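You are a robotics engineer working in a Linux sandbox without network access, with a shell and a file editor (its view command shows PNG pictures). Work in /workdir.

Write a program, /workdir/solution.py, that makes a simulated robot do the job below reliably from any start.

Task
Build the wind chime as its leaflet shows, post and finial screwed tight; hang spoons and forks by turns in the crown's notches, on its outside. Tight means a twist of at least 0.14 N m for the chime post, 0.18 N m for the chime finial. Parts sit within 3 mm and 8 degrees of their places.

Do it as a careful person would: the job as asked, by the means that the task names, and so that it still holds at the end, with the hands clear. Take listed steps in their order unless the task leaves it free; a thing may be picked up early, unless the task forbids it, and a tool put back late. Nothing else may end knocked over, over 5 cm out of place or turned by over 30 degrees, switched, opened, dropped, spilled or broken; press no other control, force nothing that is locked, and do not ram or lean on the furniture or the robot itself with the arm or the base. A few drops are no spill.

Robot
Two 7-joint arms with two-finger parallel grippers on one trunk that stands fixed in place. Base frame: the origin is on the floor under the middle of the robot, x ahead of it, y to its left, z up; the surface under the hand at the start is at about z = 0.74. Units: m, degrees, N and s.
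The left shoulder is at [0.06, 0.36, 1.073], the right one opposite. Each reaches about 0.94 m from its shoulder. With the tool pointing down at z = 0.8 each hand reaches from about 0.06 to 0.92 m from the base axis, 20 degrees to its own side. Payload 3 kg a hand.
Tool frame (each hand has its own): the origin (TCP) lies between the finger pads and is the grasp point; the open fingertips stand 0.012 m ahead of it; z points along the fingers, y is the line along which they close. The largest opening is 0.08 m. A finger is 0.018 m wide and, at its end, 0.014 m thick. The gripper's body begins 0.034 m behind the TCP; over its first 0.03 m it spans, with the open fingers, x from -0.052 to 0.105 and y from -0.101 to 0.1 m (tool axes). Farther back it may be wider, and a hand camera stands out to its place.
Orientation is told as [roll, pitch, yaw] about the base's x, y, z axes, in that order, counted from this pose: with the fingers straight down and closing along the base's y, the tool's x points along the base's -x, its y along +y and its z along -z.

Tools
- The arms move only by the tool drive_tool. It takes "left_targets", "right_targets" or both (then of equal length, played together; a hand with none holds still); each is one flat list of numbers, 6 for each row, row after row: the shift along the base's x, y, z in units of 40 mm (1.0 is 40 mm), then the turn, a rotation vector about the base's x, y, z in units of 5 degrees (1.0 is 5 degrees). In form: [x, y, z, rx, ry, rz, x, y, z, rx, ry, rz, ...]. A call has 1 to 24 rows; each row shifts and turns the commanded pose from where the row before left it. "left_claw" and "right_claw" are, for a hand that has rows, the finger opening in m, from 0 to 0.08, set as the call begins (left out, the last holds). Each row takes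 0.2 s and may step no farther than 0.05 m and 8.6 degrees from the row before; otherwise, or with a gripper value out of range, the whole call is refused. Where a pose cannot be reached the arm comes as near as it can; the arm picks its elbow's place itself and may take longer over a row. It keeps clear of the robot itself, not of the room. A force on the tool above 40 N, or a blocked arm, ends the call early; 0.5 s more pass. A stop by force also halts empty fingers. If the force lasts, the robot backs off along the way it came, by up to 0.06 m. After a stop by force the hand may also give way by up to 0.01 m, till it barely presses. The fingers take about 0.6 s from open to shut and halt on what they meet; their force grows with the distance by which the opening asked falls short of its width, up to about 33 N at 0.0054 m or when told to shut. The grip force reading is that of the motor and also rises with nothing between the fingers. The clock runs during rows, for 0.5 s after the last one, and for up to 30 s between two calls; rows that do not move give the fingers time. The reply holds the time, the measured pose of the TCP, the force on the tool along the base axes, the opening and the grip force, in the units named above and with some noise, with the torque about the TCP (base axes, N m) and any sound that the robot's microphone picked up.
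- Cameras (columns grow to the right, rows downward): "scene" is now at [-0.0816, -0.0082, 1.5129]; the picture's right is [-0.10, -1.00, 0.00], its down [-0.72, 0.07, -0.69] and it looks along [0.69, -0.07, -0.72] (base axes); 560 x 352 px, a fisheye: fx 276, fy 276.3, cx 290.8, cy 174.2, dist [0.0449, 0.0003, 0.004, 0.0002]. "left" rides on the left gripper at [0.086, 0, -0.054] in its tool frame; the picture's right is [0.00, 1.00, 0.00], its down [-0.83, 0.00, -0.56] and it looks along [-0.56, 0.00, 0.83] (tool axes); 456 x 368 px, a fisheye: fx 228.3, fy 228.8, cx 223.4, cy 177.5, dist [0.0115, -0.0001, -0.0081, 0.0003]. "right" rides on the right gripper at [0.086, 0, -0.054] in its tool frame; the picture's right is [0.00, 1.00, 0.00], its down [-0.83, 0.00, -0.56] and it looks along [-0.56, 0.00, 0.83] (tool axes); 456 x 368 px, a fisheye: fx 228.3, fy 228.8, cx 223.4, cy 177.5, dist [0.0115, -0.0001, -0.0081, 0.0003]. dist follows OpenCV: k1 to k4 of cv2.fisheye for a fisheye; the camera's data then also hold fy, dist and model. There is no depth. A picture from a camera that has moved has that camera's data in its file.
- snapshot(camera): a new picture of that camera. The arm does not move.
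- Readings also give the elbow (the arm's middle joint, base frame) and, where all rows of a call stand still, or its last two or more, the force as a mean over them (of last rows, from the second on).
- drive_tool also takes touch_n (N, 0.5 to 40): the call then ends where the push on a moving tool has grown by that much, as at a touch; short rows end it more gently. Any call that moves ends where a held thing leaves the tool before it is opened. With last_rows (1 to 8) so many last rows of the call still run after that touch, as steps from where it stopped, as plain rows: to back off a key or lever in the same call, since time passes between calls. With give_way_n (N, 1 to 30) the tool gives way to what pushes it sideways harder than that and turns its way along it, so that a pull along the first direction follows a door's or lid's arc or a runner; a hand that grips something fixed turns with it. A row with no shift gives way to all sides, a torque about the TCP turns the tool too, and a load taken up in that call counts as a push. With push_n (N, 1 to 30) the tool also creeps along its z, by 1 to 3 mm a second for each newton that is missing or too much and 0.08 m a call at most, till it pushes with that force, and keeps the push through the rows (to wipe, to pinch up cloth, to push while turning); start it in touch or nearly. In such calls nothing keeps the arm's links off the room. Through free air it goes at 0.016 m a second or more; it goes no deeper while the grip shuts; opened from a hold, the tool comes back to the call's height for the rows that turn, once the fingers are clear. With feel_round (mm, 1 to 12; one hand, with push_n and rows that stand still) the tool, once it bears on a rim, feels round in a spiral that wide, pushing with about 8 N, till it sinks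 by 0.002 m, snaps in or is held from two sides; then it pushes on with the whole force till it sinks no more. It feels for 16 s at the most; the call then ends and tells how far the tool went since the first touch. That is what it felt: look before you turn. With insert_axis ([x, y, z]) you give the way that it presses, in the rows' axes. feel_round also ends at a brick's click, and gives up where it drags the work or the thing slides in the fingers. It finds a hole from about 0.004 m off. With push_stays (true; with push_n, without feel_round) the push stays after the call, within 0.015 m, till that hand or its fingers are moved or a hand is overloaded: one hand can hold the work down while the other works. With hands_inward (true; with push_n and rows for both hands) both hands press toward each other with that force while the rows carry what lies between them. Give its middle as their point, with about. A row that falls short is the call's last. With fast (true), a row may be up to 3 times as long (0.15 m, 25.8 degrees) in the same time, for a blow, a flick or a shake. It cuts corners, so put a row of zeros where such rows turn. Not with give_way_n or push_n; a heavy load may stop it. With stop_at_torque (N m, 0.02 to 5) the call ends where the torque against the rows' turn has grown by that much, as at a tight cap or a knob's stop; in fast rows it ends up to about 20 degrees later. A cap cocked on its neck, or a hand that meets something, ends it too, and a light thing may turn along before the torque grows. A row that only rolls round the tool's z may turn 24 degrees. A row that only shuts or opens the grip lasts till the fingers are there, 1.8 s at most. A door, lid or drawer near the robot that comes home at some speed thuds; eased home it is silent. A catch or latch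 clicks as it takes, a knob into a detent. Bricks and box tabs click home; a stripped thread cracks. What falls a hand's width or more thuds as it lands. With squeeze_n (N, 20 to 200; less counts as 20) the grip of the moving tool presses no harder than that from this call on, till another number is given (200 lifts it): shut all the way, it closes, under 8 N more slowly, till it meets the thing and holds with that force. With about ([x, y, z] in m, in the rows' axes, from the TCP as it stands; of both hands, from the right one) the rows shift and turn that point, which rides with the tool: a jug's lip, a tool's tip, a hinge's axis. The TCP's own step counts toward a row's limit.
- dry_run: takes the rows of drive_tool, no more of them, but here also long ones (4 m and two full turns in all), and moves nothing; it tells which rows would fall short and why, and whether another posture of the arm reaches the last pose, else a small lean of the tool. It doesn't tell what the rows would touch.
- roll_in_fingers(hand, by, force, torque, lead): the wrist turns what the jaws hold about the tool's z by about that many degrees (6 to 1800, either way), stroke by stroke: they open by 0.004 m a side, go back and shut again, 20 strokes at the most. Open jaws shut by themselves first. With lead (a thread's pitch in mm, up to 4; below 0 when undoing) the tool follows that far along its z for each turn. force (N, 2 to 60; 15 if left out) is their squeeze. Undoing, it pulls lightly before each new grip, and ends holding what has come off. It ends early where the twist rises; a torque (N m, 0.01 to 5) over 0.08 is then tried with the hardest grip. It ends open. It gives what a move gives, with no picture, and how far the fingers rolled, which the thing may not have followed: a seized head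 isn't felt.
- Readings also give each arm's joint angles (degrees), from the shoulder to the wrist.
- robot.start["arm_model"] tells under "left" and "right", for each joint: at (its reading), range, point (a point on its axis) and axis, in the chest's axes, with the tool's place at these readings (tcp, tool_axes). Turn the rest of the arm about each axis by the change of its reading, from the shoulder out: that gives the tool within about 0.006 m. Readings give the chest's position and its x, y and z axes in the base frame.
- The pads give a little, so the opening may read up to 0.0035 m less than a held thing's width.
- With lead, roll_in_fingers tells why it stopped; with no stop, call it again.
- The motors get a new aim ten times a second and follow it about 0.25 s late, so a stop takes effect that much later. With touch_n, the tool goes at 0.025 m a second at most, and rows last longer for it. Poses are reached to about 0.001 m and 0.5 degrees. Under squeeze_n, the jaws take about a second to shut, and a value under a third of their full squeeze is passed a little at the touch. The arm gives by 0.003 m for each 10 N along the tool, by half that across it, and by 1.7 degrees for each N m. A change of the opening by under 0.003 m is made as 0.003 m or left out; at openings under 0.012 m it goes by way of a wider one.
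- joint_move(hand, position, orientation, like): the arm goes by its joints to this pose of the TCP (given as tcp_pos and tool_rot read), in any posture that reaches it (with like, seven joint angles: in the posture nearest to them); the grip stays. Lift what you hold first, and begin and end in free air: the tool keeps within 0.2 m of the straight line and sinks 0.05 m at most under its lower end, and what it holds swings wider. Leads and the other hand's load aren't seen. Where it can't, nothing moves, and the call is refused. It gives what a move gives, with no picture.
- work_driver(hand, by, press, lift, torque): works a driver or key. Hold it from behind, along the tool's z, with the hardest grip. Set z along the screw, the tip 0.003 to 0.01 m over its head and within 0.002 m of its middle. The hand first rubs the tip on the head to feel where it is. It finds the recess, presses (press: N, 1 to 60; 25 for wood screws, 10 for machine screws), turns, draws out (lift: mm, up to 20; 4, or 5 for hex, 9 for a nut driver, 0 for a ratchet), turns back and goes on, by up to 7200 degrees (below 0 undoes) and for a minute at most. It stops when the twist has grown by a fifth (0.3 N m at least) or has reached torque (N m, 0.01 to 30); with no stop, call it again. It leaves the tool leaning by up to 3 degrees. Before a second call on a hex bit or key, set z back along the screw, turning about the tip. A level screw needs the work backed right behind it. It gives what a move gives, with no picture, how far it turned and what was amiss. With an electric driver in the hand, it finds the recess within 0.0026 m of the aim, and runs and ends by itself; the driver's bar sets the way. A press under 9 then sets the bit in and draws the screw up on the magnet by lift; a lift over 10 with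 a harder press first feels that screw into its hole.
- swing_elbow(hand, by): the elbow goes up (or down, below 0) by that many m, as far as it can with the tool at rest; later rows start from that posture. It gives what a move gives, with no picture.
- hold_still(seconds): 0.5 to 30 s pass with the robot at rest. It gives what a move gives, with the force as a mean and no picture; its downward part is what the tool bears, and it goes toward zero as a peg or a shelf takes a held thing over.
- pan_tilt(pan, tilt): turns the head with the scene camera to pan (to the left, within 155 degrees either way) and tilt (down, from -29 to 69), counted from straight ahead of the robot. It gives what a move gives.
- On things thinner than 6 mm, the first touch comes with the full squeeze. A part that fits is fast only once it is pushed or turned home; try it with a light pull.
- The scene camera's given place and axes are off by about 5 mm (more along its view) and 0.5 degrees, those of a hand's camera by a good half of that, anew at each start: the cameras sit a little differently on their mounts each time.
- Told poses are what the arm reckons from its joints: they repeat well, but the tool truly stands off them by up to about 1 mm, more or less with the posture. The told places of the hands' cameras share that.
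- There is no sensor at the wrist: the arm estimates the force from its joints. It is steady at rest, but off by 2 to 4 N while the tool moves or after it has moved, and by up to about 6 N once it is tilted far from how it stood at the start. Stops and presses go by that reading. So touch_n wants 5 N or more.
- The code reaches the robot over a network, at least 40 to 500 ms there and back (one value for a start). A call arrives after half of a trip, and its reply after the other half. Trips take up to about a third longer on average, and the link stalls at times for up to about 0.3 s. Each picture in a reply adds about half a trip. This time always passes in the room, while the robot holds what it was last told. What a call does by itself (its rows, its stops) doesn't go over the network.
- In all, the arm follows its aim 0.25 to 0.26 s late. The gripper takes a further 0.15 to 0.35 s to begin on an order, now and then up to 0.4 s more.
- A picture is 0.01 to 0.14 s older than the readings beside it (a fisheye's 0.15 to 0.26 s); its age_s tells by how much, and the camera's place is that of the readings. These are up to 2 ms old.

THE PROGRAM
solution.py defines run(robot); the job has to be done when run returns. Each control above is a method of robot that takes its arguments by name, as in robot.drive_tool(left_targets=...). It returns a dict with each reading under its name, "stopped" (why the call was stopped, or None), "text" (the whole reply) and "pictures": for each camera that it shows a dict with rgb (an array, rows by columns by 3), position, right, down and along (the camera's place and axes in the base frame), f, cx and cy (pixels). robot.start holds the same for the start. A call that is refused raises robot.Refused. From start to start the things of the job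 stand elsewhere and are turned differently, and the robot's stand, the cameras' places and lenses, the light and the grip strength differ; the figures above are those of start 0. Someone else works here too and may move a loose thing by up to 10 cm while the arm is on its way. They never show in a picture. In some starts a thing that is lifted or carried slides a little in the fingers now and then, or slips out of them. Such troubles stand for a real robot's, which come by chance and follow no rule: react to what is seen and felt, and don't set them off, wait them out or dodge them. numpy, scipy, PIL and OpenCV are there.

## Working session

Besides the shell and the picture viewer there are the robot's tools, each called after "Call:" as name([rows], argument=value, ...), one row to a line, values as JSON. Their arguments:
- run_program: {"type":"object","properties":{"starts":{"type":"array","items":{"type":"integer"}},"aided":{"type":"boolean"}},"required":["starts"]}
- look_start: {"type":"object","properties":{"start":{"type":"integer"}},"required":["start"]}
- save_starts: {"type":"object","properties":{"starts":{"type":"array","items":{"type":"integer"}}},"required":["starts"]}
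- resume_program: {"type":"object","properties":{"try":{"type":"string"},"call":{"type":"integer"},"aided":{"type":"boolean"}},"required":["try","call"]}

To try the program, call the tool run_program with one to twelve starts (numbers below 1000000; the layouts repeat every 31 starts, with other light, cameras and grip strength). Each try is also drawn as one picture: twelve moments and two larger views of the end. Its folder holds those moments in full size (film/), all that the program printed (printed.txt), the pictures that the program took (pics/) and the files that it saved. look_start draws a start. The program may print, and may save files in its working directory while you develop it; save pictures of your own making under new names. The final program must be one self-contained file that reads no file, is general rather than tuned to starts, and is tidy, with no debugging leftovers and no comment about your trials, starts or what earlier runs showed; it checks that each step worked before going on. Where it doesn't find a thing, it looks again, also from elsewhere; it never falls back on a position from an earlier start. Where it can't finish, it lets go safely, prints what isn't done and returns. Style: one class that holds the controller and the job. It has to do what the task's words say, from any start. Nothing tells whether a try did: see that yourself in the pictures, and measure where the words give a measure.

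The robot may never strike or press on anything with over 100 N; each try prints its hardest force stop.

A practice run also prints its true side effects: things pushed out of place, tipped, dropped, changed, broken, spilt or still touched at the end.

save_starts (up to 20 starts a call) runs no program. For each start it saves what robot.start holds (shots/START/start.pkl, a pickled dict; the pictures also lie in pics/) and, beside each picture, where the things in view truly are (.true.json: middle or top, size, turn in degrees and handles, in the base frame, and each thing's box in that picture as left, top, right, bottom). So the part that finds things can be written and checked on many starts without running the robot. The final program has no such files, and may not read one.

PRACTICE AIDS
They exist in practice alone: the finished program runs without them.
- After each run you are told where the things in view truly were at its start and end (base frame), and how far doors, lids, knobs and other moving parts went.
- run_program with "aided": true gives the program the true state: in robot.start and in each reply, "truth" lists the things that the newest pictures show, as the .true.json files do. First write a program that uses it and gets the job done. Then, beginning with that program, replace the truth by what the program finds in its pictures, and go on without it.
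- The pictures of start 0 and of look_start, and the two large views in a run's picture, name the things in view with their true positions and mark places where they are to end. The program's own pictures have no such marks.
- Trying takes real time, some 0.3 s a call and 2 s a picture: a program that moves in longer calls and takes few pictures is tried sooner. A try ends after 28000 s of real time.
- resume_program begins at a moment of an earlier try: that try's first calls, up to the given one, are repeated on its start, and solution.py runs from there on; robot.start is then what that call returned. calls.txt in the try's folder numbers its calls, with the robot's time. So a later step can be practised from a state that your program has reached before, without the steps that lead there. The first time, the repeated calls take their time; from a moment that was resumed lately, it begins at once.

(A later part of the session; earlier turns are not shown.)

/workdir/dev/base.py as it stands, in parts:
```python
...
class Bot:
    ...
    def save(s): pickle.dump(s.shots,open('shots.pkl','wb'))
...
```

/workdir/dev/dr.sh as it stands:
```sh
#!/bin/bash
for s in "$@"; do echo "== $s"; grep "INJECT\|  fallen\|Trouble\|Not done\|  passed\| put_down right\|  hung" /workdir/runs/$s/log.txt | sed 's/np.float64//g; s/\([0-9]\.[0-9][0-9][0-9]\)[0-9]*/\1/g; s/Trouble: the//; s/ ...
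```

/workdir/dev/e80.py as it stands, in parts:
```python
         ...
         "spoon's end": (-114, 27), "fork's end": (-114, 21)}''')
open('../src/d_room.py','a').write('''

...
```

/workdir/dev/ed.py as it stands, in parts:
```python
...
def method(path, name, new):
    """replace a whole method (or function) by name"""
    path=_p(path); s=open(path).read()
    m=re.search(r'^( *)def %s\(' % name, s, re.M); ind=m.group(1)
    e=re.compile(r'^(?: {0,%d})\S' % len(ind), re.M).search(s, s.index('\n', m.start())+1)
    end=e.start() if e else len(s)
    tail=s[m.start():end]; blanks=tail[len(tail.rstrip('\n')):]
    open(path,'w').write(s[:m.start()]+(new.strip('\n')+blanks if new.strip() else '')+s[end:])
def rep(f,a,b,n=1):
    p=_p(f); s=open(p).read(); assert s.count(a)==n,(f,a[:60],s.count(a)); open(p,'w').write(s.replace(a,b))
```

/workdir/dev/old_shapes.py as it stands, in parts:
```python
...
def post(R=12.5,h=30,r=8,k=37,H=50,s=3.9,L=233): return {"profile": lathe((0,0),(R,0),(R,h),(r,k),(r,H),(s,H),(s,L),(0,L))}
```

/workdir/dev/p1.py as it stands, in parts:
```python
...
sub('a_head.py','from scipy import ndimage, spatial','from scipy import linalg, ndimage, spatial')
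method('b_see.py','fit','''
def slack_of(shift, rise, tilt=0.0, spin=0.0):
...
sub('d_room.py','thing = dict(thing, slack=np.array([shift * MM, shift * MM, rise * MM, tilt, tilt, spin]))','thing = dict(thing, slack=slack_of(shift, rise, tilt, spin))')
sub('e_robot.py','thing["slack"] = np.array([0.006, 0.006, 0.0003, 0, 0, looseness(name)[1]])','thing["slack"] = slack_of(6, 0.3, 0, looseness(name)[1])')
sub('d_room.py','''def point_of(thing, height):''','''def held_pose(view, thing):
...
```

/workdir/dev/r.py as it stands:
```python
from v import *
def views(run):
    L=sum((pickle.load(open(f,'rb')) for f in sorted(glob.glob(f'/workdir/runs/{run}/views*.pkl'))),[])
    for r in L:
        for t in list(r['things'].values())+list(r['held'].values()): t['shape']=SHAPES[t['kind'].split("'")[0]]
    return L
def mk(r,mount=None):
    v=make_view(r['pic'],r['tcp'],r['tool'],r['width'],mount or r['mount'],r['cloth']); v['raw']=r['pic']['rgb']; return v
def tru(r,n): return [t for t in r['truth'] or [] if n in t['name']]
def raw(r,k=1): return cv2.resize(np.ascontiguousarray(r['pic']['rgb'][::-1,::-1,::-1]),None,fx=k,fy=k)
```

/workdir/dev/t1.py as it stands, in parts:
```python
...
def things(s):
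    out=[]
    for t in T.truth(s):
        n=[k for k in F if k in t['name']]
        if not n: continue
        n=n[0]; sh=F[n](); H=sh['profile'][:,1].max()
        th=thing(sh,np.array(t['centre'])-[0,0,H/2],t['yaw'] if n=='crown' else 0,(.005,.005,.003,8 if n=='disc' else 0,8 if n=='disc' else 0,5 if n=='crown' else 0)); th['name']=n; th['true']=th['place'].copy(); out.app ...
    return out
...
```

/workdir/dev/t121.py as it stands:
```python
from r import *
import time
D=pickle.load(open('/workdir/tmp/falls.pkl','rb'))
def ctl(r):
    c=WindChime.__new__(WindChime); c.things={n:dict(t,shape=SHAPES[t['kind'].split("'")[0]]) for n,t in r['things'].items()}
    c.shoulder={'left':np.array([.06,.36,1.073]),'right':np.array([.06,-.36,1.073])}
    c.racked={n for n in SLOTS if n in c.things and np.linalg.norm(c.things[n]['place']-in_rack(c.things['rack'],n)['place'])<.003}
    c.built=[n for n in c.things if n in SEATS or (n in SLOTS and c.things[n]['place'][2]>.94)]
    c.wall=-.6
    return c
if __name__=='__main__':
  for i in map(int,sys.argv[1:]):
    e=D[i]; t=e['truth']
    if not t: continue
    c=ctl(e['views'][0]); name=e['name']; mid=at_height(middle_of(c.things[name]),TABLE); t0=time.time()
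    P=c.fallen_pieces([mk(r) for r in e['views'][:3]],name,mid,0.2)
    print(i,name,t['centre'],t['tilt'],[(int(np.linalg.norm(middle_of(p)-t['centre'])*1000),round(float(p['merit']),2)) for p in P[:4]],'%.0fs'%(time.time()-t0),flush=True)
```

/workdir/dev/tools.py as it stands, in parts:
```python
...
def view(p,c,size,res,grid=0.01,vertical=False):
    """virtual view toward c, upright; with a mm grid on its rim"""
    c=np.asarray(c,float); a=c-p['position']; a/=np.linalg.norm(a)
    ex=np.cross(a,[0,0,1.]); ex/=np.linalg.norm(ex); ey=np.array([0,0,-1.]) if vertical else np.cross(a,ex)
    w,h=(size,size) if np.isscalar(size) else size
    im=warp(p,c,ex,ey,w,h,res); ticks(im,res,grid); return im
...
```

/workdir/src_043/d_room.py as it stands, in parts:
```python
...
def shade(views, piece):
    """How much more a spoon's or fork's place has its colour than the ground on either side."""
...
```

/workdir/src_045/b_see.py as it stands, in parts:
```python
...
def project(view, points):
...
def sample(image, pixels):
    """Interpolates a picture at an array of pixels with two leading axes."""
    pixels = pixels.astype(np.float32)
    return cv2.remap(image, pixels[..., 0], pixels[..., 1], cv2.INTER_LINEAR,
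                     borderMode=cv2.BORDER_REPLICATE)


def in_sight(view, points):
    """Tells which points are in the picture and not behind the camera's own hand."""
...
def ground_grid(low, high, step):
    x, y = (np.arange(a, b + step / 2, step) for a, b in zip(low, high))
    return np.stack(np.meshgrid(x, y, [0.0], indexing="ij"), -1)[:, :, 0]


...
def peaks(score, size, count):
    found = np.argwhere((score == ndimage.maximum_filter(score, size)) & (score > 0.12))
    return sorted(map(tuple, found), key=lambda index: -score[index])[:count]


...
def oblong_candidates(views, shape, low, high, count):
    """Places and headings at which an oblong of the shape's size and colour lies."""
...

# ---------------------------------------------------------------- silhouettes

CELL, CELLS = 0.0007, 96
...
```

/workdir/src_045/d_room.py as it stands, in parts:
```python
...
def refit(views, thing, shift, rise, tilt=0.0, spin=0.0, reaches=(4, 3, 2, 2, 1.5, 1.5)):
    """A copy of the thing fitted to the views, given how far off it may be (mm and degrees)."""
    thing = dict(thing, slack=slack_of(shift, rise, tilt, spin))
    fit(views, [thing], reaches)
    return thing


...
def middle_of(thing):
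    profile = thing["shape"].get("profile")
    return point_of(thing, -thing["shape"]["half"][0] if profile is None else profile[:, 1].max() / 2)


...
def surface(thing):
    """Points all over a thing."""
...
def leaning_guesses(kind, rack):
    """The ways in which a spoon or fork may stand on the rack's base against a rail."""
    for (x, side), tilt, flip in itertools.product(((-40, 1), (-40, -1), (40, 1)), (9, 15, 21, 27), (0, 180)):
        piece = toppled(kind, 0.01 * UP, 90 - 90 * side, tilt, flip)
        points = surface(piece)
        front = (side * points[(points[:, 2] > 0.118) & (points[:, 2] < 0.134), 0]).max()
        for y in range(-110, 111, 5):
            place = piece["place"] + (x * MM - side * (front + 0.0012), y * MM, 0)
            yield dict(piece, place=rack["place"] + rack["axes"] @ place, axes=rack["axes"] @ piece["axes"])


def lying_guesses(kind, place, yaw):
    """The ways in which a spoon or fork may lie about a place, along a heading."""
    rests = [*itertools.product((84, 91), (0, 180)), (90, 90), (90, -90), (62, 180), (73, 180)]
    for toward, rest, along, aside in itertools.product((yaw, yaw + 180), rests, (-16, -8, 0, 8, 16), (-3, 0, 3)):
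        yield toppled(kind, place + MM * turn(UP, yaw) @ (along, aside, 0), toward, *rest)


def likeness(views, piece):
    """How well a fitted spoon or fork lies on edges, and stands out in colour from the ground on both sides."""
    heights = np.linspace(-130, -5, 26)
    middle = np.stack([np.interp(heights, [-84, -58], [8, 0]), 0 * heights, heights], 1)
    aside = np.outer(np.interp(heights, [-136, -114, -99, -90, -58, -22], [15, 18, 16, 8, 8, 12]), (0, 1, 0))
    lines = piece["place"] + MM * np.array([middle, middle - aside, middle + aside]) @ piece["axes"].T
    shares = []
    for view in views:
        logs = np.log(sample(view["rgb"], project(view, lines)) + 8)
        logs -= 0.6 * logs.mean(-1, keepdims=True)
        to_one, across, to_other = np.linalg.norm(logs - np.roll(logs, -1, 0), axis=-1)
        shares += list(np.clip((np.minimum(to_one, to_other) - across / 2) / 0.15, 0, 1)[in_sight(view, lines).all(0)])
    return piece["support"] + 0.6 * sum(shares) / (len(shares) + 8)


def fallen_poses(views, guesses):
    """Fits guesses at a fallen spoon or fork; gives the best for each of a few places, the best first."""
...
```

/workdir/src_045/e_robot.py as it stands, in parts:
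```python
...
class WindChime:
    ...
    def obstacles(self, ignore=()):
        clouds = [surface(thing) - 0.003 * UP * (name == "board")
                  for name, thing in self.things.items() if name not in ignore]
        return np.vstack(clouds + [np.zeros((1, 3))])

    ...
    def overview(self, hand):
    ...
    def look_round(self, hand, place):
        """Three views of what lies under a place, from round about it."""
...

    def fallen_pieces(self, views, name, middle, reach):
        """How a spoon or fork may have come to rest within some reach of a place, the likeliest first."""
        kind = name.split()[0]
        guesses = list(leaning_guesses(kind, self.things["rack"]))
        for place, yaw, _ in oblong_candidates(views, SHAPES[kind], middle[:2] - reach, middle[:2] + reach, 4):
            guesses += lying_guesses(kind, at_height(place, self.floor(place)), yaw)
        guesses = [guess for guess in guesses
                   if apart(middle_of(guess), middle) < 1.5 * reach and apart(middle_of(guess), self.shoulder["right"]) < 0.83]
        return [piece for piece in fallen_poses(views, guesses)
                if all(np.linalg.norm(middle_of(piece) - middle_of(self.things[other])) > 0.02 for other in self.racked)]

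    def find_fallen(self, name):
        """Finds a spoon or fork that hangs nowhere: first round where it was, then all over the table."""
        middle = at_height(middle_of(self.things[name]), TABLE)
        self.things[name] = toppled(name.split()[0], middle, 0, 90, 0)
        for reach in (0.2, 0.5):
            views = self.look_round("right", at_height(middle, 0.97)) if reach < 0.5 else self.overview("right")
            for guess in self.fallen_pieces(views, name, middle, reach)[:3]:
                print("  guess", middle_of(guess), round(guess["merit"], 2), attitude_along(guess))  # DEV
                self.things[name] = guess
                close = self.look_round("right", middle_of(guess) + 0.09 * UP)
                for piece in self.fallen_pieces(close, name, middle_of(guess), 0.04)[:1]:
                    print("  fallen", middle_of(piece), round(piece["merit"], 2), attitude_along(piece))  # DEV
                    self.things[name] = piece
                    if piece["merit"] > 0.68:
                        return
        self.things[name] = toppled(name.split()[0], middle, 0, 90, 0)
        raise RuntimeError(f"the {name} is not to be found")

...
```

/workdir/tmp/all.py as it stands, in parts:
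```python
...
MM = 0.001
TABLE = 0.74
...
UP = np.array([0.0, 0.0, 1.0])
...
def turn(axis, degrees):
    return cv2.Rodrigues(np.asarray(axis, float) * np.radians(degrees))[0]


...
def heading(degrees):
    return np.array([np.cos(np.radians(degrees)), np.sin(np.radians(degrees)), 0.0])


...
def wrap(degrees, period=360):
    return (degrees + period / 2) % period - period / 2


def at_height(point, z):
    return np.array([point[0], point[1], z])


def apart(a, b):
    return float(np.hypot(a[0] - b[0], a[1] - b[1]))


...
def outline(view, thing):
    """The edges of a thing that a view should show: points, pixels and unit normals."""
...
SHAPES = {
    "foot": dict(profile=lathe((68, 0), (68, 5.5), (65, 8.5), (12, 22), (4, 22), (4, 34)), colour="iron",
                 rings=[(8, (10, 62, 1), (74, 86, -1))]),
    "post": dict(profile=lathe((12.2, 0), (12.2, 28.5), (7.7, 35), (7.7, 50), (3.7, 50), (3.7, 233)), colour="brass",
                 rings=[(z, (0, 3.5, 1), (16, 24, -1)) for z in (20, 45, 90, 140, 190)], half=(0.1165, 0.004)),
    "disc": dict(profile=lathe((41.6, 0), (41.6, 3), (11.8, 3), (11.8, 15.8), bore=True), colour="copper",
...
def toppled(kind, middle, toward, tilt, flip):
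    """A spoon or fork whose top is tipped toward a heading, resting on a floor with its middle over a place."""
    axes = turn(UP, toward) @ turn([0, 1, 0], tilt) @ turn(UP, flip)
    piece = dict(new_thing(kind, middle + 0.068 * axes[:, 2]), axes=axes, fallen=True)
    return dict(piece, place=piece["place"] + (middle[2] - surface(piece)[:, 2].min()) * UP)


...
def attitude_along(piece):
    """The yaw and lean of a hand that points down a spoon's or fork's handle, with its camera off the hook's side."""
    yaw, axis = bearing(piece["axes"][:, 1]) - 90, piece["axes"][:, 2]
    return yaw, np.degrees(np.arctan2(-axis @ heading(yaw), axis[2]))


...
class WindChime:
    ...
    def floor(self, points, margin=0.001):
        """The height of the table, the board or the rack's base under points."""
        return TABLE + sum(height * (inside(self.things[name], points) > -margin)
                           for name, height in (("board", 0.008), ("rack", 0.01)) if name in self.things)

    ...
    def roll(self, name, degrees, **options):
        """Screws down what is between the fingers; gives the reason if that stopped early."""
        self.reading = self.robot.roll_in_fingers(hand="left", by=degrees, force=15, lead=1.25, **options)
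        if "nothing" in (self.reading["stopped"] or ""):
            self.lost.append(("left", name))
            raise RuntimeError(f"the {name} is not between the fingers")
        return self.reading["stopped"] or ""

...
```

View /workdir/tmp/a.png

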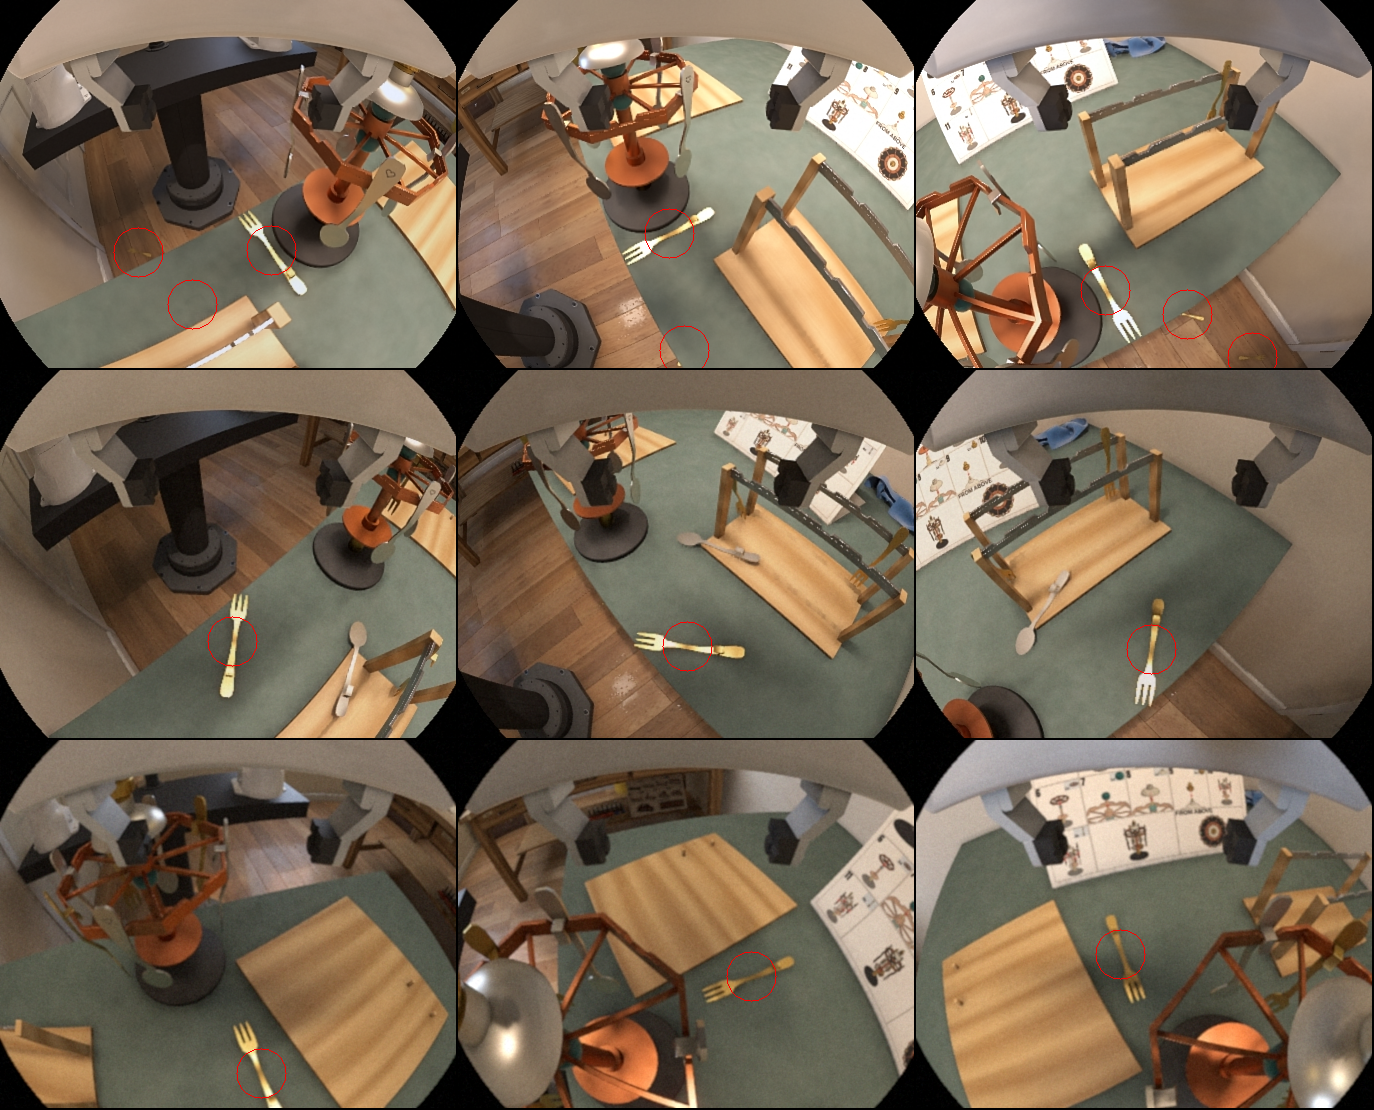

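```bash
cd /workdir/dev; cat ed.py; python - <<'E'
from ed import *
rep('b_see.py','''# ---------------------------------------------------------------- silhouettes
''','''def streaks(view, lines):
    """How much the first of three lines side by side stands out in colour from the other two, from 0 to 1."""
    logs = np.log([sample(view["rgb"], project(view, np.atleast_2d(line.T).T.reshape(len(line), -1, 3))) + 8 for line in lines])
    logs -= 0.6 * logs.mean(-1, keepdims=True)
    to_one, across, to_other = np.linalg.norm(logs - np.roll(logs, -1, 0), axis=-1)
    return np.clip((np.minimum(to_one, to_other) - across / 2) / 0.15, 0, 1)


# ---------------------------------------------------------------- silhouettes
''') if 0 else None
rep('b_see.py','''# ---------------------------------------------------------------- silhouettes
''','''def hues(view, points):
    """The colours at points, in a measure that makes little of shade."""
    logs = np.log(sample(view["rgb"], project(view, points)) + 8)
    return logs - 0.6 * logs.mean(-1, keepdims=True)


def stands_out(middle, one, other):
    """How much a colour differs from those on both sides of it, from 0 to 1."""
    to_one, to_other, across = (np.linalg.norm(step, axis=-1) for step in (middle - one, middle - other, one - other))
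    return np.clip((np.minimum(to_one, to_other) - across / 2) / 0.15, 0, 1)


def streak_candidates(views, grid, count):
    """Places on a grid, and headings, at which lies something as long and thin as a spoon, of whatever colour."""
    step = grid[1, 0, 0] - grid[0, 0, 0]
    plans = [(hues(view, grid), in_sight(view, grid)) for view in views]
    seen = np.sum([sight for _, sight in plans], axis=0, dtype=float)
    offsets = np.moveaxis(np.mgrid[-25:26, -25:26], 0, -1) * step
    yaws, scores = np.arange(-90, 90, 5.0), []
    for yaw in yaws:
        aside = np.round(0.016 * heading(yaw + 90)[:2] / step).astype(int)
        total = sum(sight * stands_out(plan, np.roll(plan, aside, (0, 1)), np.roll(plan, -aside, (0, 1)))
                    for plan, sight in plans)
        line = (np.abs(offsets @ turn(UP, yaw)[:2, :2]) < (0.068, 0.004)).all(-1)
        scores.append(cv2.filter2D(total / (seen + 0.3), -1, line / line.sum(), borderType=cv2.BORDER_CONSTANT))
    return [(grid[index], yaws[np.argmax(scores, axis=0)[index]]) for index in peaks(np.max(scores, axis=0), 15, count)]


# ---------------------------------------------------------------- silhouettes
''')
rep('d_room.py','''        logs = np.log(sample(view["rgb"], project(view, lines)) + 8)
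        logs -= 0.6 * logs.mean(-1, keepdims=True)
        to_one, across, to_other = np.linalg.norm(logs - np.roll(logs, -1, 0), axis=-1)
        shares += list(np.clip((np.minimum(to_one, to_other) - across / 2) / 0.15, 0, 1)[in_sight(view, lines).all(0)])
''','''        shares += list(stands_out(*hues(view, lines))[in_sight(view, lines).all(0)])
''')
E
cat > t122.py <<'E'
from t121 import *
for i,e in enumerate(D):
    t=e['truth']
    if not t or t['tilt']<45: continue
    c=ctl(e['views'][0]); name=e['name']; mid=at_height(middle_of(c.things[name]),TABLE); t0=time.time()
    V=[mk(r) for r in e['views'][:3]]
    g=ground_grid(mid[:2]-.25,mid[:2]+.25,.003); g[...,2]=c.floor(g)+.005
    C=streak_candidates(V,g,12); t1=time.time()-t0
    O=oblong_candidates(V,SHAPES[name.split()[0]],mid[:2]-.2,mid[:2]+.2,12)
    f=lambda C:next(((k,int(apart(x[0],t['centre'])*1000)) for k,x in enumerate(C) if apart(x[0],t['centre'])<.035),None)
    print(i,name[0],t['tilt'],f(C),f(O),end=' | ')
print(t1)
E
python t122.py
```

```text
import re,glob
def _p(path): return glob.glob('/workdir/src/'+path.replace('.py','')+'*.py')[0]
def sub(path, old, new):
    path=_p(path); s=open(path).read(); assert s.count(old)==1,(path,s.count(old),old[:70]); open(path,'w').write(s.replace(old,new))
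def method(path, name, new):
    """replace a whole method (or function) by name"""
    path=_p(path); s=open(path).read()
    m=re.search(r'^( *)def %s\(' % name, s, re.M); ind=m.group(1)
    e=re.compile(r'^(?: {0,%d})\S' % len(ind), re.M).search(s, s.index('\n', m.start())+1)
    end=e.start() if e else len(s)
    tail=s[m.start():end]; blanks=tail[len(tail.rstrip('\n')):]
    open(path,'w').write(s[:m.start()]+(new.strip('\n')+blanks if new.strip() else '')+s[end:])
def rep(f,a,b,n=1):
    p=_p(f); s=open(p).read(); assert s.count(a)==n,(f,a[:60],s.count(a)); open(p,'w').write(s.replace(a,b))
14 s 84 (0, 1) (0, 1) | 16 s 56 (4, 13) (2, 24) | 17 s 90 (0, 1) (0, 4) | 18 f 89 (0, 5) (0, 5) | 19 f 87 None None | 20 f 83 (1, 5) (0, 2) | 24 s 90 (0, 0) (0, 4) | 25 s 90 (0, 0) (0, 1) | 27 f 89 (0, 9) (0, 3) | 28 f 89 (0, 0) (2, 2) | 29 s 90 (1, 0) (1, 5) | 30 f 78 (0, 5) (0, 2) | 32 s 88 (0, 2) (0, 6) | 33 s 84 (0, 0) (0, 3) | 34 s 84 (1, 5) (2, 6) | 35 f 85 (0, 0) (0, 1) | 36 f 89 (2, 3) (0, 4) | 38 s 90 (0, 3) (0, 1) | 40 s 105 (1, 1) (0, 11) | 41 s 103 (1, 1) (0, 0) | 45 f 89 (0, 7) (0, 12) | 46 s 84 (0, 3) (0, 0) | 47 s 84 (1, 1) (1, 1) | 48 s 84 (1, 16) (1, 20) | 49 f 85 (0, 1) (0, 0) | 50 f 96 (7, 21) (1, 1) | 52 f 83 (0, 2) (0, 5) | 53 f 83 None None | 54 f 82 (2, 2) (0, 21) | 56 f 83 (3, 4) (2, 14) | 58 s 90 (0, 1) (0, 3) | 59 s 84 (0, 4) (0, 3) | 60 s 90 (1, 1) (0, 1) | 63 s 90 (0, 1) (0, 3) | 64 s 90 (0, 0) (0, 3) | 65 s 84 (0, 1) (0, 3) | 66 s 84 (0, 1) (0, 1) | 67 s 84 (1, 1) (0, 0) | 68 s 84 (0, 2) (0, 1) | 69 f 83 (0, 2) (1, 26) | 73 f 83 (0, 2) None | 74 s 79 (0, 10) (0, 7) | 75 s 90 (0, 0) (0, 2) | 77 f 83 (0, 2) (1, 1) | 78 s 90 (0, 2) (0, 1) | 79 s 79 (0, 0) (0, 1) | 80 f 83 (0, 7) (0, 3) | 81 s 88 (0, 5) (0, 3) | 82 s 90 (0, 1) (0, 3) | 0.22332382202148438
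```

```bash
cd /workdir/dev; python - <<'E'
from ed import *
rep('d_room.py','''    """The ways in which a spoon or fork may stand on the rack's base against a rail."""''','''    """The ways in which a spoon or fork may stand on the rack's base against a rail or an end post."""''')
rep('d_room.py','''        for y in range(-110, 111, 5):
            place = piece["place"] + (x * MM - side * (front + 0.0012), y * MM, 0)''','''        for y in range(-130, 131, 5):
            place = piece["place"] + (x * MM - side * (front + (0.008 if abs(y) > 110 else 0.0012)), y * MM, 0)''')
method('e_robot.py','fallen_pieces','''
    def fallen_pieces(self, views, name, middle, reach):
        """How a spoon or fork may have come to rest within some reach of a place, the likeliest first."""
        kind = name.split()[0]
        grid = ground_grid(middle[:2] - reach - 0.07, middle[:2] + reach + 0.07, 0.003)
        grid[..., 2] = self.floor(grid) + 0.005
        found = streak_candidates(views, grid, 4)
        for place, yaw, _ in oblong_candidates(views, SHAPES[kind], middle[:2] - reach, middle[:2] + reach, 3):
            if all(apart(place, other) > 0.01 or abs(wrap(yaw - along, 180)) > 5 for other, along in found):
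                found.append((place, yaw))
        guesses = list(leaning_guesses(kind, self.things["rack"]))
        for place, yaw in found:
            guesses += lying_guesses(kind, at_height(place, self.floor(place)), yaw)
        guesses = [guess for guess in guesses if apart(middle_of(guess), middle) < 1.5 * reach
                   and min(apart(middle_of(guess), shoulder) for shoulder in self.shoulder.values()) < 0.87]
        return [piece for piece in fallen_poses(views, guesses)
                if all(np.linalg.norm(middle_of(piece) - middle_of(self.things[other])) > 0.02 for other in self.racked)]
''')
E
(python t121.py 43 44 61 73 19 16 50 56 > ../tmp/o1 &  python t121.py 76 77 79 80 84 40 54 48 > ../tmp/o2; wait); cat ../tmp/o1 ../tmp/o2
```

```text
43 fork 2 [0.731, -0.233, 0.812] 19 [(5, 0.94), (243, 0.72), (208, 0.7)] 13s
44 fork 3 [0.668, -0.378, 0.811] 22 [(5, 1.05), (151, 0.93), (160, 0.85)] 15s
61 fork 1 [0.7, -0.213, 0.812] 19 [(5, 1.02), (182, 0.72), (244, 0.71), (218, 0.69)] 13s
73 fork 3 [0.642, -0.094, 0.745] 83 [(5, 1.37)] 9s
19 fork 2 [0.697, -0.173, 0.753] 87 [(80, 1.17), (146, 1.03), (107, 0.87)] 10s
16 spoon 2 [0.673, -0.096, 0.777] 56 [(132, 0.84), (264, 0.8), (283, 0.75), (33, 0.74)] 11s
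50 fork 2 [0.708, -0.317, 0.752] 96 [(70, 1.22), (86, 1.14), (81, 1.07)] 10s
56 fork 4 [0.789, -0.075, 0.745] 83 [(8, 1.17), (156, 1.06)] 12s
76 fork 2 [0.809, -0.183, 0.812] 19 [(87, 1.02), (9, 0.81)] 13s
77 fork 3 [0.69, -0.224, 0.745] 83 [(6, 1.36), (67, 1.16)] 9s
79 spoon 4 [0.716, 0.129, 0.753] 79 [(3, 1.12)] 7s
80 fork 4 [0.791, 0.069, 0.745] 83 [(2, 1.28)] 8s
84 fork 4 [0.693, -0.264, 0.812] 19 [(301, 0.86)] 11s
40 spoon 4 [0.529, -0.365, 0.739] 105 [(4, 1.25)] 14s
54 fork 2 [0.712, -0.207, 0.747] 82 [(5, 1.03)] 11s
48 spoon 4 [0.645, -0.312, 0.745] 84 [(90, 1.33), (17, 1.25)] 11s
```

```bash
cd /workdir/dev; cat > t123.py <<'E'
from t121 import *
ims=[]
for i in map(int,sys.argv[2:]):
    e=D[i]; t=e['truth']
    c=ctl(e['views'][0]); name=e['name']; mid=at_height(middle_of(c.things[name]),TABLE)
    V=[mk(r) for r in e['views'][:3]]
    P=c.fallen_pieces(V,name,mid,0.2)
    for v in V:
        im=np.ascontiguousarray(v['raw'][::-1,::-1,::-1])
        for p,col in zip(P,((0,0,255),(255,0,0),(255,0,255))):
            for q in outline(v,p)[1]: cv2.circle(im,(int(455-q[0]),int(367-q[1])),0,col,-1)
        q=project(v,np.array(t['centre'])); cv2.circle(im,(int(455-q[0]),int(367-q[1])),20,(0,255,0),1)
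        ims.append(im)
    print(i,[(round(p['support'],2),round(float(p['merit']),2)) for p in P[:3]])
save(ims,3,sys.argv[1])
E
python t123.py a 44 76 19 & python t123.py b 50 84 16; wait
```

```text
50 [(0.75, 1.22), (0.68, 1.14), (0.69, 1.07)]
84 [(0.6, 0.86)]
16 [(0.46, 0.84), (0.46, 0.8), (0.42, 0.75)]
44 [(0.57, 1.05), (0.51, 0.93), (0.58, 0.85)]
76 [(0.54, 1.02), (0.46, 0.81)]
19 [(0.64, 1.17), (0.61, 1.03), (0.44, 0.87)]
```

View /workdir/tmp/a.png

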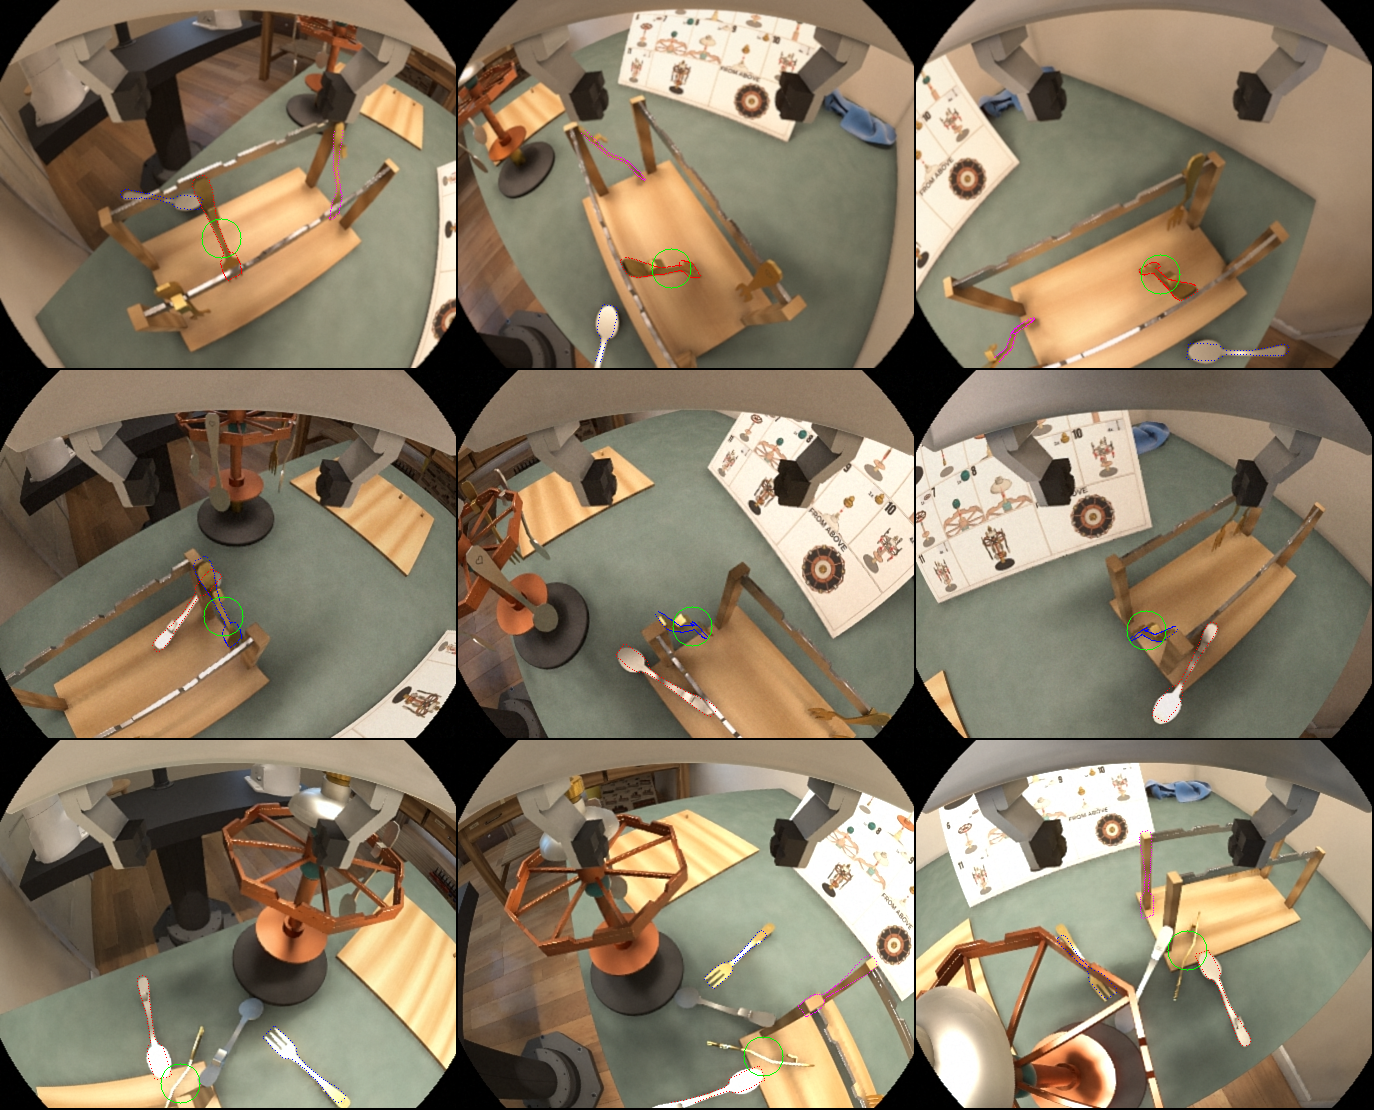

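View /workdir/tmp/b.png

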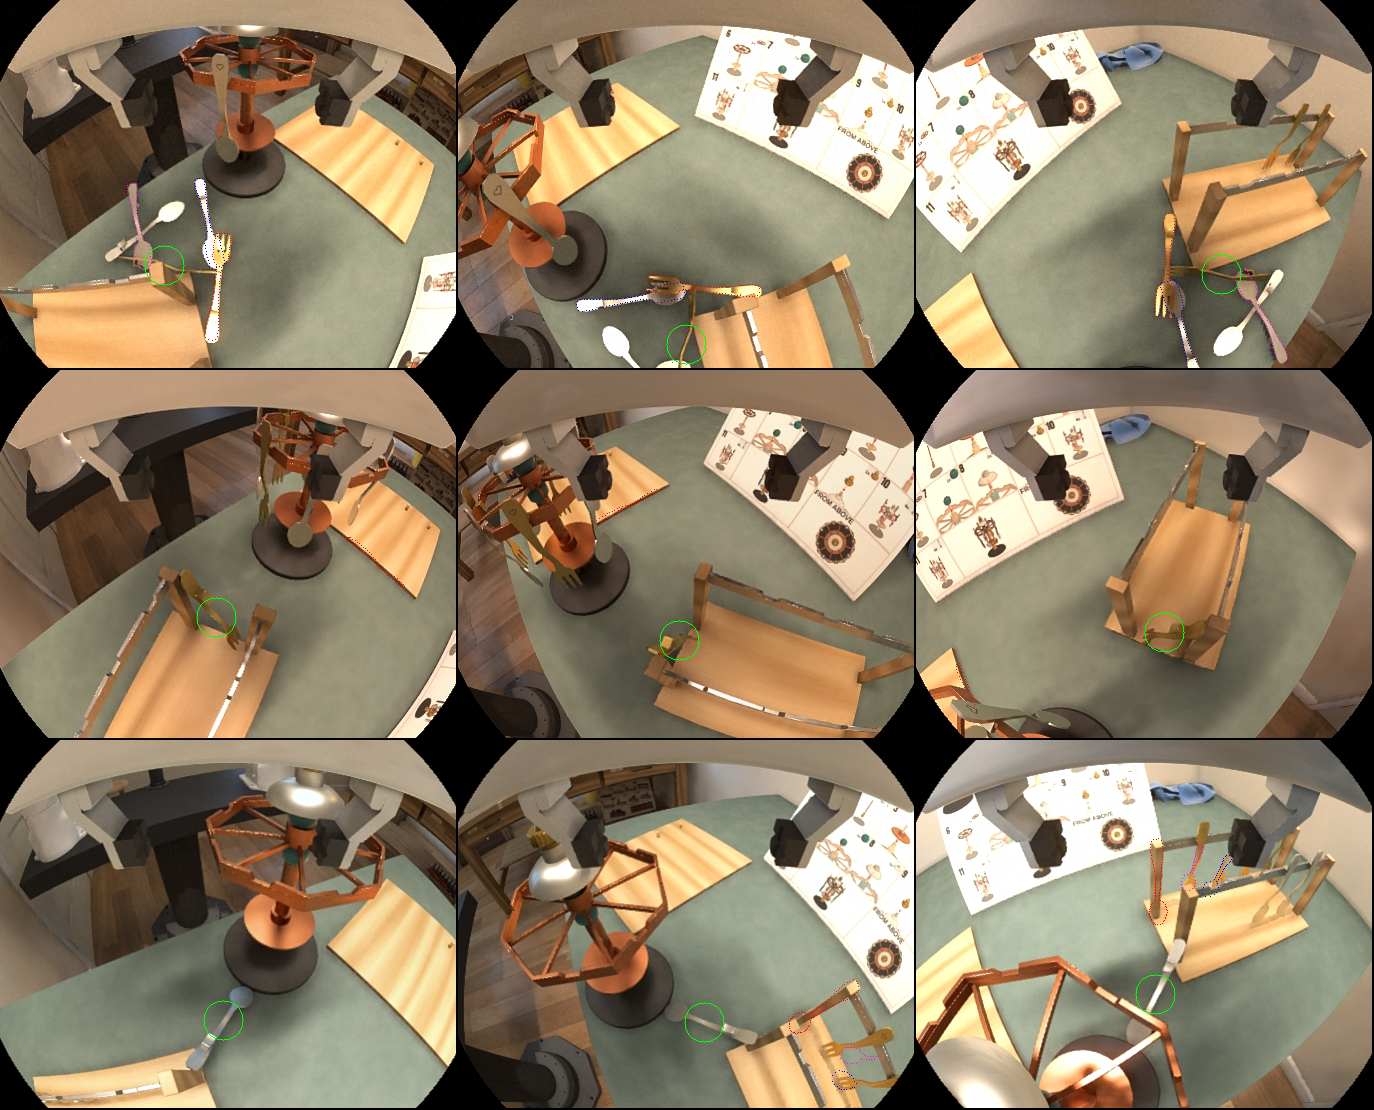

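```bash
cd /workdir/dev; python - <<'E'
from ed import *
method('d_room.py','fallen_poses','''
def fallen_poses(views, guesses, known):
    """Fits guesses at a fallen spoon or fork, off the points of known things; gives the best for each of a few places."""
    known = spatial.cKDTree(known)
    for reaches, each, count in (((4, 3), 20, 70), ((4, 3, 2, 2), 1, 3)):
        pieces, guesses = [refit(views, guess, 3, 2, 4, 4, reaches) for guess in guesses], []
        for piece in pieces:
            piece["merit"] = likeness(views, piece) * (np.median(known.query(surface(piece))[0]) > 0.007)
        for piece in sorted(pieces, key=lambda other: -other["merit"]):
            if len(guesses) < count and sum(apart(middle_of(piece), middle_of(better)) < 0.03 for better in guesses) < each:
                guesses.append(piece)
    return guesses
''')
rep('e_robot.py','''        return [piece for piece in fallen_poses(views, guesses)
                if all(np.linalg.norm(middle_of(piece) - middle_of(self.things[other])) > 0.02 for other in self.racked)]
''','''        return fallen_poses(views, guesses, self.obstacles([name]))
''')
rep('e_robot.py','self.fallen_pieces(views, name, middle, reach)[:3]:','self.fallen_pieces(views, name, middle, reach):')
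E
(python t121.py 43 44 61 73 16 56 21 26 31 37 51 55 62 72 83 > ../tmp/o1 &  python t121.py 76 77 79 80 84 40 54 30 74 52 20 34 36 29 60 > ../tmp/o2; wait); cat ../tmp/o1 ../tmp/o2
```

```text
43 fork 2 [0.731, -0.233, 0.812] 19 [(5, 0.94), (243, 0.72), (208, 0.7)] 13s
44 fork 3 [0.668, -0.378, 0.811] 22 [(5, 1.05), (160, 0.85), (151, 0.77)] 15s
61 fork 1 [0.7, -0.213, 0.812] 19 [(5, 1.02), (182, 0.72), (244, 0.71)] 13s
73 fork 3 [0.642, -0.094, 0.745] 83 [(5, 1.37), (314, 0.77), (250, 0.7)] 9s
16 spoon 2 [0.673, -0.096, 0.777] 56 [(264, 0.8), (126, 0.8), (32, 0.75)] 11s
56 fork 4 [0.789, -0.075, 0.745] 83 [(8, 1.17), (167, 0.87), (224, 0.83)] 12s
21 fork 4 [0.734, -0.335, 0.811] 22 [(6, 1.0), (173, 0.89), (161, 0.67)] 14s
26 fork 2 [0.705, -0.297, 0.811] 22 [(5, 0.99), (225, 0.67), (201, 0.57)] 13s
31 fork 3 [0.716, -0.368, 0.811] 22 [(5, 1.01), (176, 0.87), (118, 0.77)] 13s
37 fork 3 [0.748, -0.277, 0.811] 23 [(151, 1.02), (5, 1.0), (152, 0.99)] 14s
51 fork 3 [0.757, -0.396, 0.811] 22 [(163, 1.08), (6, 1.05), (185, 1.0)] 15s
55 fork 3 [0.736, -0.276, 0.81] 24 [(87, 0.92), (30, 0.78), (11, 0.77)] 13s
62 fork 2 [0.708, -0.303, 0.811] 22 [(6, 1.07), (90, 0.97), (228, 0.68)] 15s
72 fork 3 [0.744, -0.341, 0.812] 21 [(5, 0.86), (159, 0.81), (127, 0.74)] 14s
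83 fork 1 [0.72, -0.317, 0.809] 26 [(6, 0.97), (208, 0.77), (175, 0.69)] 14s
76 fork 2 [0.809, -0.183, 0.812] 19 [(82, 0.91), (9, 0.81), (254, 0.71)] 13s
77 fork 3 [0.69, -0.224, 0.745] 83 [(6, 1.36), (67, 1.02), (166, 0.93)] 9s
79 spoon 4 [0.716, 0.129, 0.753] 79 [(3, 1.12), (314, 0.73), (285, 0.71)] 7s
80 fork 4 [0.791, 0.069, 0.745] 83 [(2, 1.28), (37, 0.77), (32, 0.74)] 8s
84 fork 4 [0.693, -0.264, 0.812] 19 [(298, 0.82), (5, 0.71), (198, 0.69)] 11s
40 spoon 4 [0.529, -0.365, 0.739] 105 [(4, 1.25), (256, 0.66), (318, 0.59)] 14s
54 fork 2 [0.712, -0.207, 0.747] 82 [(5, 1.03), (92, 0.75), (136, 0.72)] 11s
30 fork 2 [0.688, -0.197, 0.752] 78 [(5, 1.24), (371, 0.69), (142, 0.64)] 8s
74 spoon 1 [0.751, -0.2, 0.752] 79 [(7, 1.28), (192, 0.77), (152, 0.75)] 10s
52 fork 1 [0.628, 0.068, 0.753] 83 [(4, 1.14), (207, 0.54), (128, 0.47)] 5s
20 fork 3 [0.704, -0.085, 0.745] 83 [(2, 1.31), (67, 1.23), (96, 0.71)] 11s
34 spoon 4 [0.62, -0.226, 0.745] 84 [(1, 1.19), (51, 1.15), (147, 0.98)] 12s
36 fork 2 [0.69, -0.189, 0.746] 89 [(6, 1.24), (75, 1.03), (115, 0.94)] 11s
29 spoon 3 [0.569, -0.232, 0.746] 90 [(5, 1.28), (208, 0.94), (248, 0.84)] 13s
60 spoon 4 [0.572, -0.281, 0.746] 90 [(5, 1.28), (250, 0.92), (194, 0.88)] 13s
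```

```bash
cd /workdir/dev; python - <<'E'
from ed import *
method('e_robot.py','find_fallen','''
    def find_fallen(self, name):
        """Finds a spoon or fork that hangs nowhere: first round where it was, then all over the table."""
        middle = at_height(middle_of(self.things[name]), TABLE)
        best = self.things[name] = dict(toppled(name.split()[0], middle, 0, 90, 0), merit=0.7)
        for reach in (0.2, 0.5):
            views = self.look_round("right", at_height(middle, 0.97)) if reach < 0.5 else self.overview("right")
            for guess in self.fallen_pieces(views, name, middle, reach):
                print("  guess", middle_of(guess), round(guess["merit"], 2), attitude_along(guess))  # DEV
                if best["merit"] < min(guess["merit"] + 0.2, 0.95):
                    self.things[name] = guess
                    close = self.look_round("right", middle_of(guess) + 0.09 * UP)
                    pieces = self.fallen_pieces(close, name, middle_of(guess), 0.04)
                    best = self.things[name] = max([best, *pieces], key=lambda piece: piece["merit"])
                    print("  fallen", [(middle_of(piece), round(piece["merit"], 2), attitude_along(piece)) for piece in pieces[:1]])  # DEV
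            if best["merit"] > 0.7:
                return
        raise RuntimeError(f"the {name} is not to be found")
''')
E
grep -a -n "fallen \[" ../runs/04[45]*/log.txt | sed 's/.*start\([0-9]*\).log.txt:[0-9]*: *fallen/\1/; s/np.float64//g' | awk '{print}' | sed -E 's/\(\((-?[0-9]+)\.[0-9]+\), \((-?[0-9]+)\.[0-9]+\)\)/\1 \2/' | sed -E 's/\[[^]]*\]//' | awk '{printf "%s:%s(%s) ", $1,$2,$4}'; echo; grep -a -n "Trouble\|INJECT\|pinch \|fetch \|pick_up \|put_down " ../runs/045_start101/log.txt | grep -av "pinch_ways" | cut -c1-170 | head -70
```

```text
91:0.89(83) 91:1.19(83) 93:1.21(81) 93:1.23(81) 93:1.22(81) 93:1.21(81) 93:1.21(81) 93:1.18(82) 93:1.19(82) 93:1.18(82) 93:1.22(81) 93:1.2(82) 93:1.04(88) 100:0.42(-9) 100:0.31(85) 100:0.38(73) 100:0.54(84) 100:0.56(62) 100:1.19(89) 100:1.16(84) 100:1.19(89) 100:0.39(-27) 100:0.24(-27) 100:0.55(22) 100:0.84(22) 101:1.24(89) 101:1.24(89) 101:1.24(83) 101:1.28(83) 101:1.23(83) 101:0.99(83) 101:1.3(83) 101:1.3(82) 101:1.29(83) 101:1.3(83) 101:1.29(83) 95:1.25(83) 95:0.53(-9) 95:0.44(72) 95:0.46(-10) 95:0.4(-8) 95:0.43(9) 95:0.47(-11) 95:0.4(-10) 95:0.4(-20) 95:0.39(-14) 95:0.58(92) 95:0.41(-8) 95:0.41(-9) 95:0.77(20) 95:0.41(-28) 95:0.42(-14) 97:1.16(78) 97:1.18(89) 97:0.44(-15) 97:0.47(-83) 97:0.46(61) 97:0.34(-9) 97:1.26(83) 97:0.48(89) 97:0.34(26) 97:0.34(-9) 97:0.45(-14) 98:1.17(89) 98:1.12(78) 98:1.13(78) 99:1.2(-88) 99:1.17(88) 99:0.81(26) 99:0.38(-8) 99:0.32(57) 99:0.41(-9) 99:0.4(21) 99:0.36(-10) 
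220:   #72 put_down left [0.604, 0.0, 0.74]
1543:INJECT spoon 1 [ 0.7119 -0.2063  0.9482]
1549:Trouble: the spoon 1 slipped out of the fingers
1626: #647 pick_up spoon 1
1783:Trouble: the right hand met something
1808: #720 pick_up spoon 1
1809:  #720 fetch spoon 1 [0.6034, 0.0005, 0.7401]
1811:  pinch right (array([ 0.   ,  0.   , -0.016]), 0.014) 0.026000000000000002 [ 0.5869 -0.1632  0.7564] (np.float64(162.18160408480554), -42)
1926:   #732 put_down right [0.6034, 0.0005, 0.7401]
1941:Trouble: the right arm touches something
1951: #737 put_down right [0.6034, 0.0005, 0.7401]
1967:Trouble: the right arm touches something
1977: #740 put_down right [0.6034, 0.0005, 0.7401]
1992:Trouble: the right arm touches something
2002: #743 put_down right [0.6034, 0.0005, 0.7401]
2260:Trouble: the spoon 1 is not down in its notch
2501:INJECT spoon 3 [ 0.7156 -0.0397  0.9729]
2515:Trouble: the spoon 3 slipped out of the fingers
2646: #904 pick_up spoon 3
2647:  #904 fetch spoon 3 [0.6034, 0.0005, 0.7401]
2649:  pinch right (array([ 0.008,  0.   , -0.128]), 0.021) 0.0408991974387858 [ 0.7377 -0.0402  0.7561] (np.float64(134.85728301913554), 24)
2706:Trouble: the right hand misses the spoon 3
2837: #950 pick_up spoon 3
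2838:  #950 fetch spoon 3 [0.6034, 0.0005, 0.7401]
2840:  pinch right (array([ 0.008,  0.   , -0.128]), 0.021) 0.03649784450235302 [ 0.8017 -0.0748  0.7557] (np.float64(-85.20340149752784), -18)
2893:Trouble: the right hand misses the spoon 3
3016: #993 pick_up spoon 3
3017:  #993 fetch spoon 3 [0.6034, 0.0005, 0.7401]
3019:Trouble: the spoon 3 is out of reach
3109:INJECT spoon 4 [ 0.7313 -0.1547  0.964 ]
3123:Trouble: the spoon 4 slipped out of the fingers
3242: #1047 pick_up spoon 4
3243:  #1047 fetch spoon 4 [0.6034, 0.0005, 0.7401]
3245:  pinch right (array([ 0.   ,  0.   , -0.045]), 0.008) 0.05917691453623977 [ 0.6449 -0.1056  0.7561] (np.float64(98.55562293579925), 24)
3281:Trouble: the right arm touches something
3405: #1086 pick_up spoon 4
3406:  #1086 fetch spoon 4 [0.6034, 0.0005, 0.7401]
3408:  pinch right (array([ 0.   ,  0.   , -0.045]), 0.008) 0.05917691453623977 [ 0.6451 -0.106   0.7561] (np.float64(98.82165455608077), 24)
3444:Trouble: the right arm touches something
3568: #1125 pick_up spoon 4
3569:  #1125 fetch spoon 4 [0.6034, 0.0005, 0.7401]
3571:  pinch right (array([ 0.   ,  0.   , -0.045]), 0.008) 0.05917691453623977 [ 0.6447 -0.1054  0.7561] (np.float64(98.42248376771835), 24)
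3607:Trouble: the right arm touches something
3731: #1164 pick_up spoon 4
3732:  #1164 fetch spoon 4 [0.6034, 0.0005, 0.7401]
3734:  pinch right (array([ 0.   ,  0.   , -0.045]), 0.008) 0.05917691453623977 [ 0.6449 -0.1056  0.7561] (np.float64(98.49778459454902), 24)
3770:Trouble: the right arm touches something
3894: #1203 pick_up spoon 4
3895:  #1203 fetch spoon 4 [0.6034, 0.0005, 0.7401]
3897:  pinch right (array([ 0.   ,  0.   , -0.045]), 0.008) 0.05917691453623977 [ 0.6452 -0.1056  0.7561] (np.float64(98.53184124732877), 24)
3933:Trouble: the right arm touches something
```

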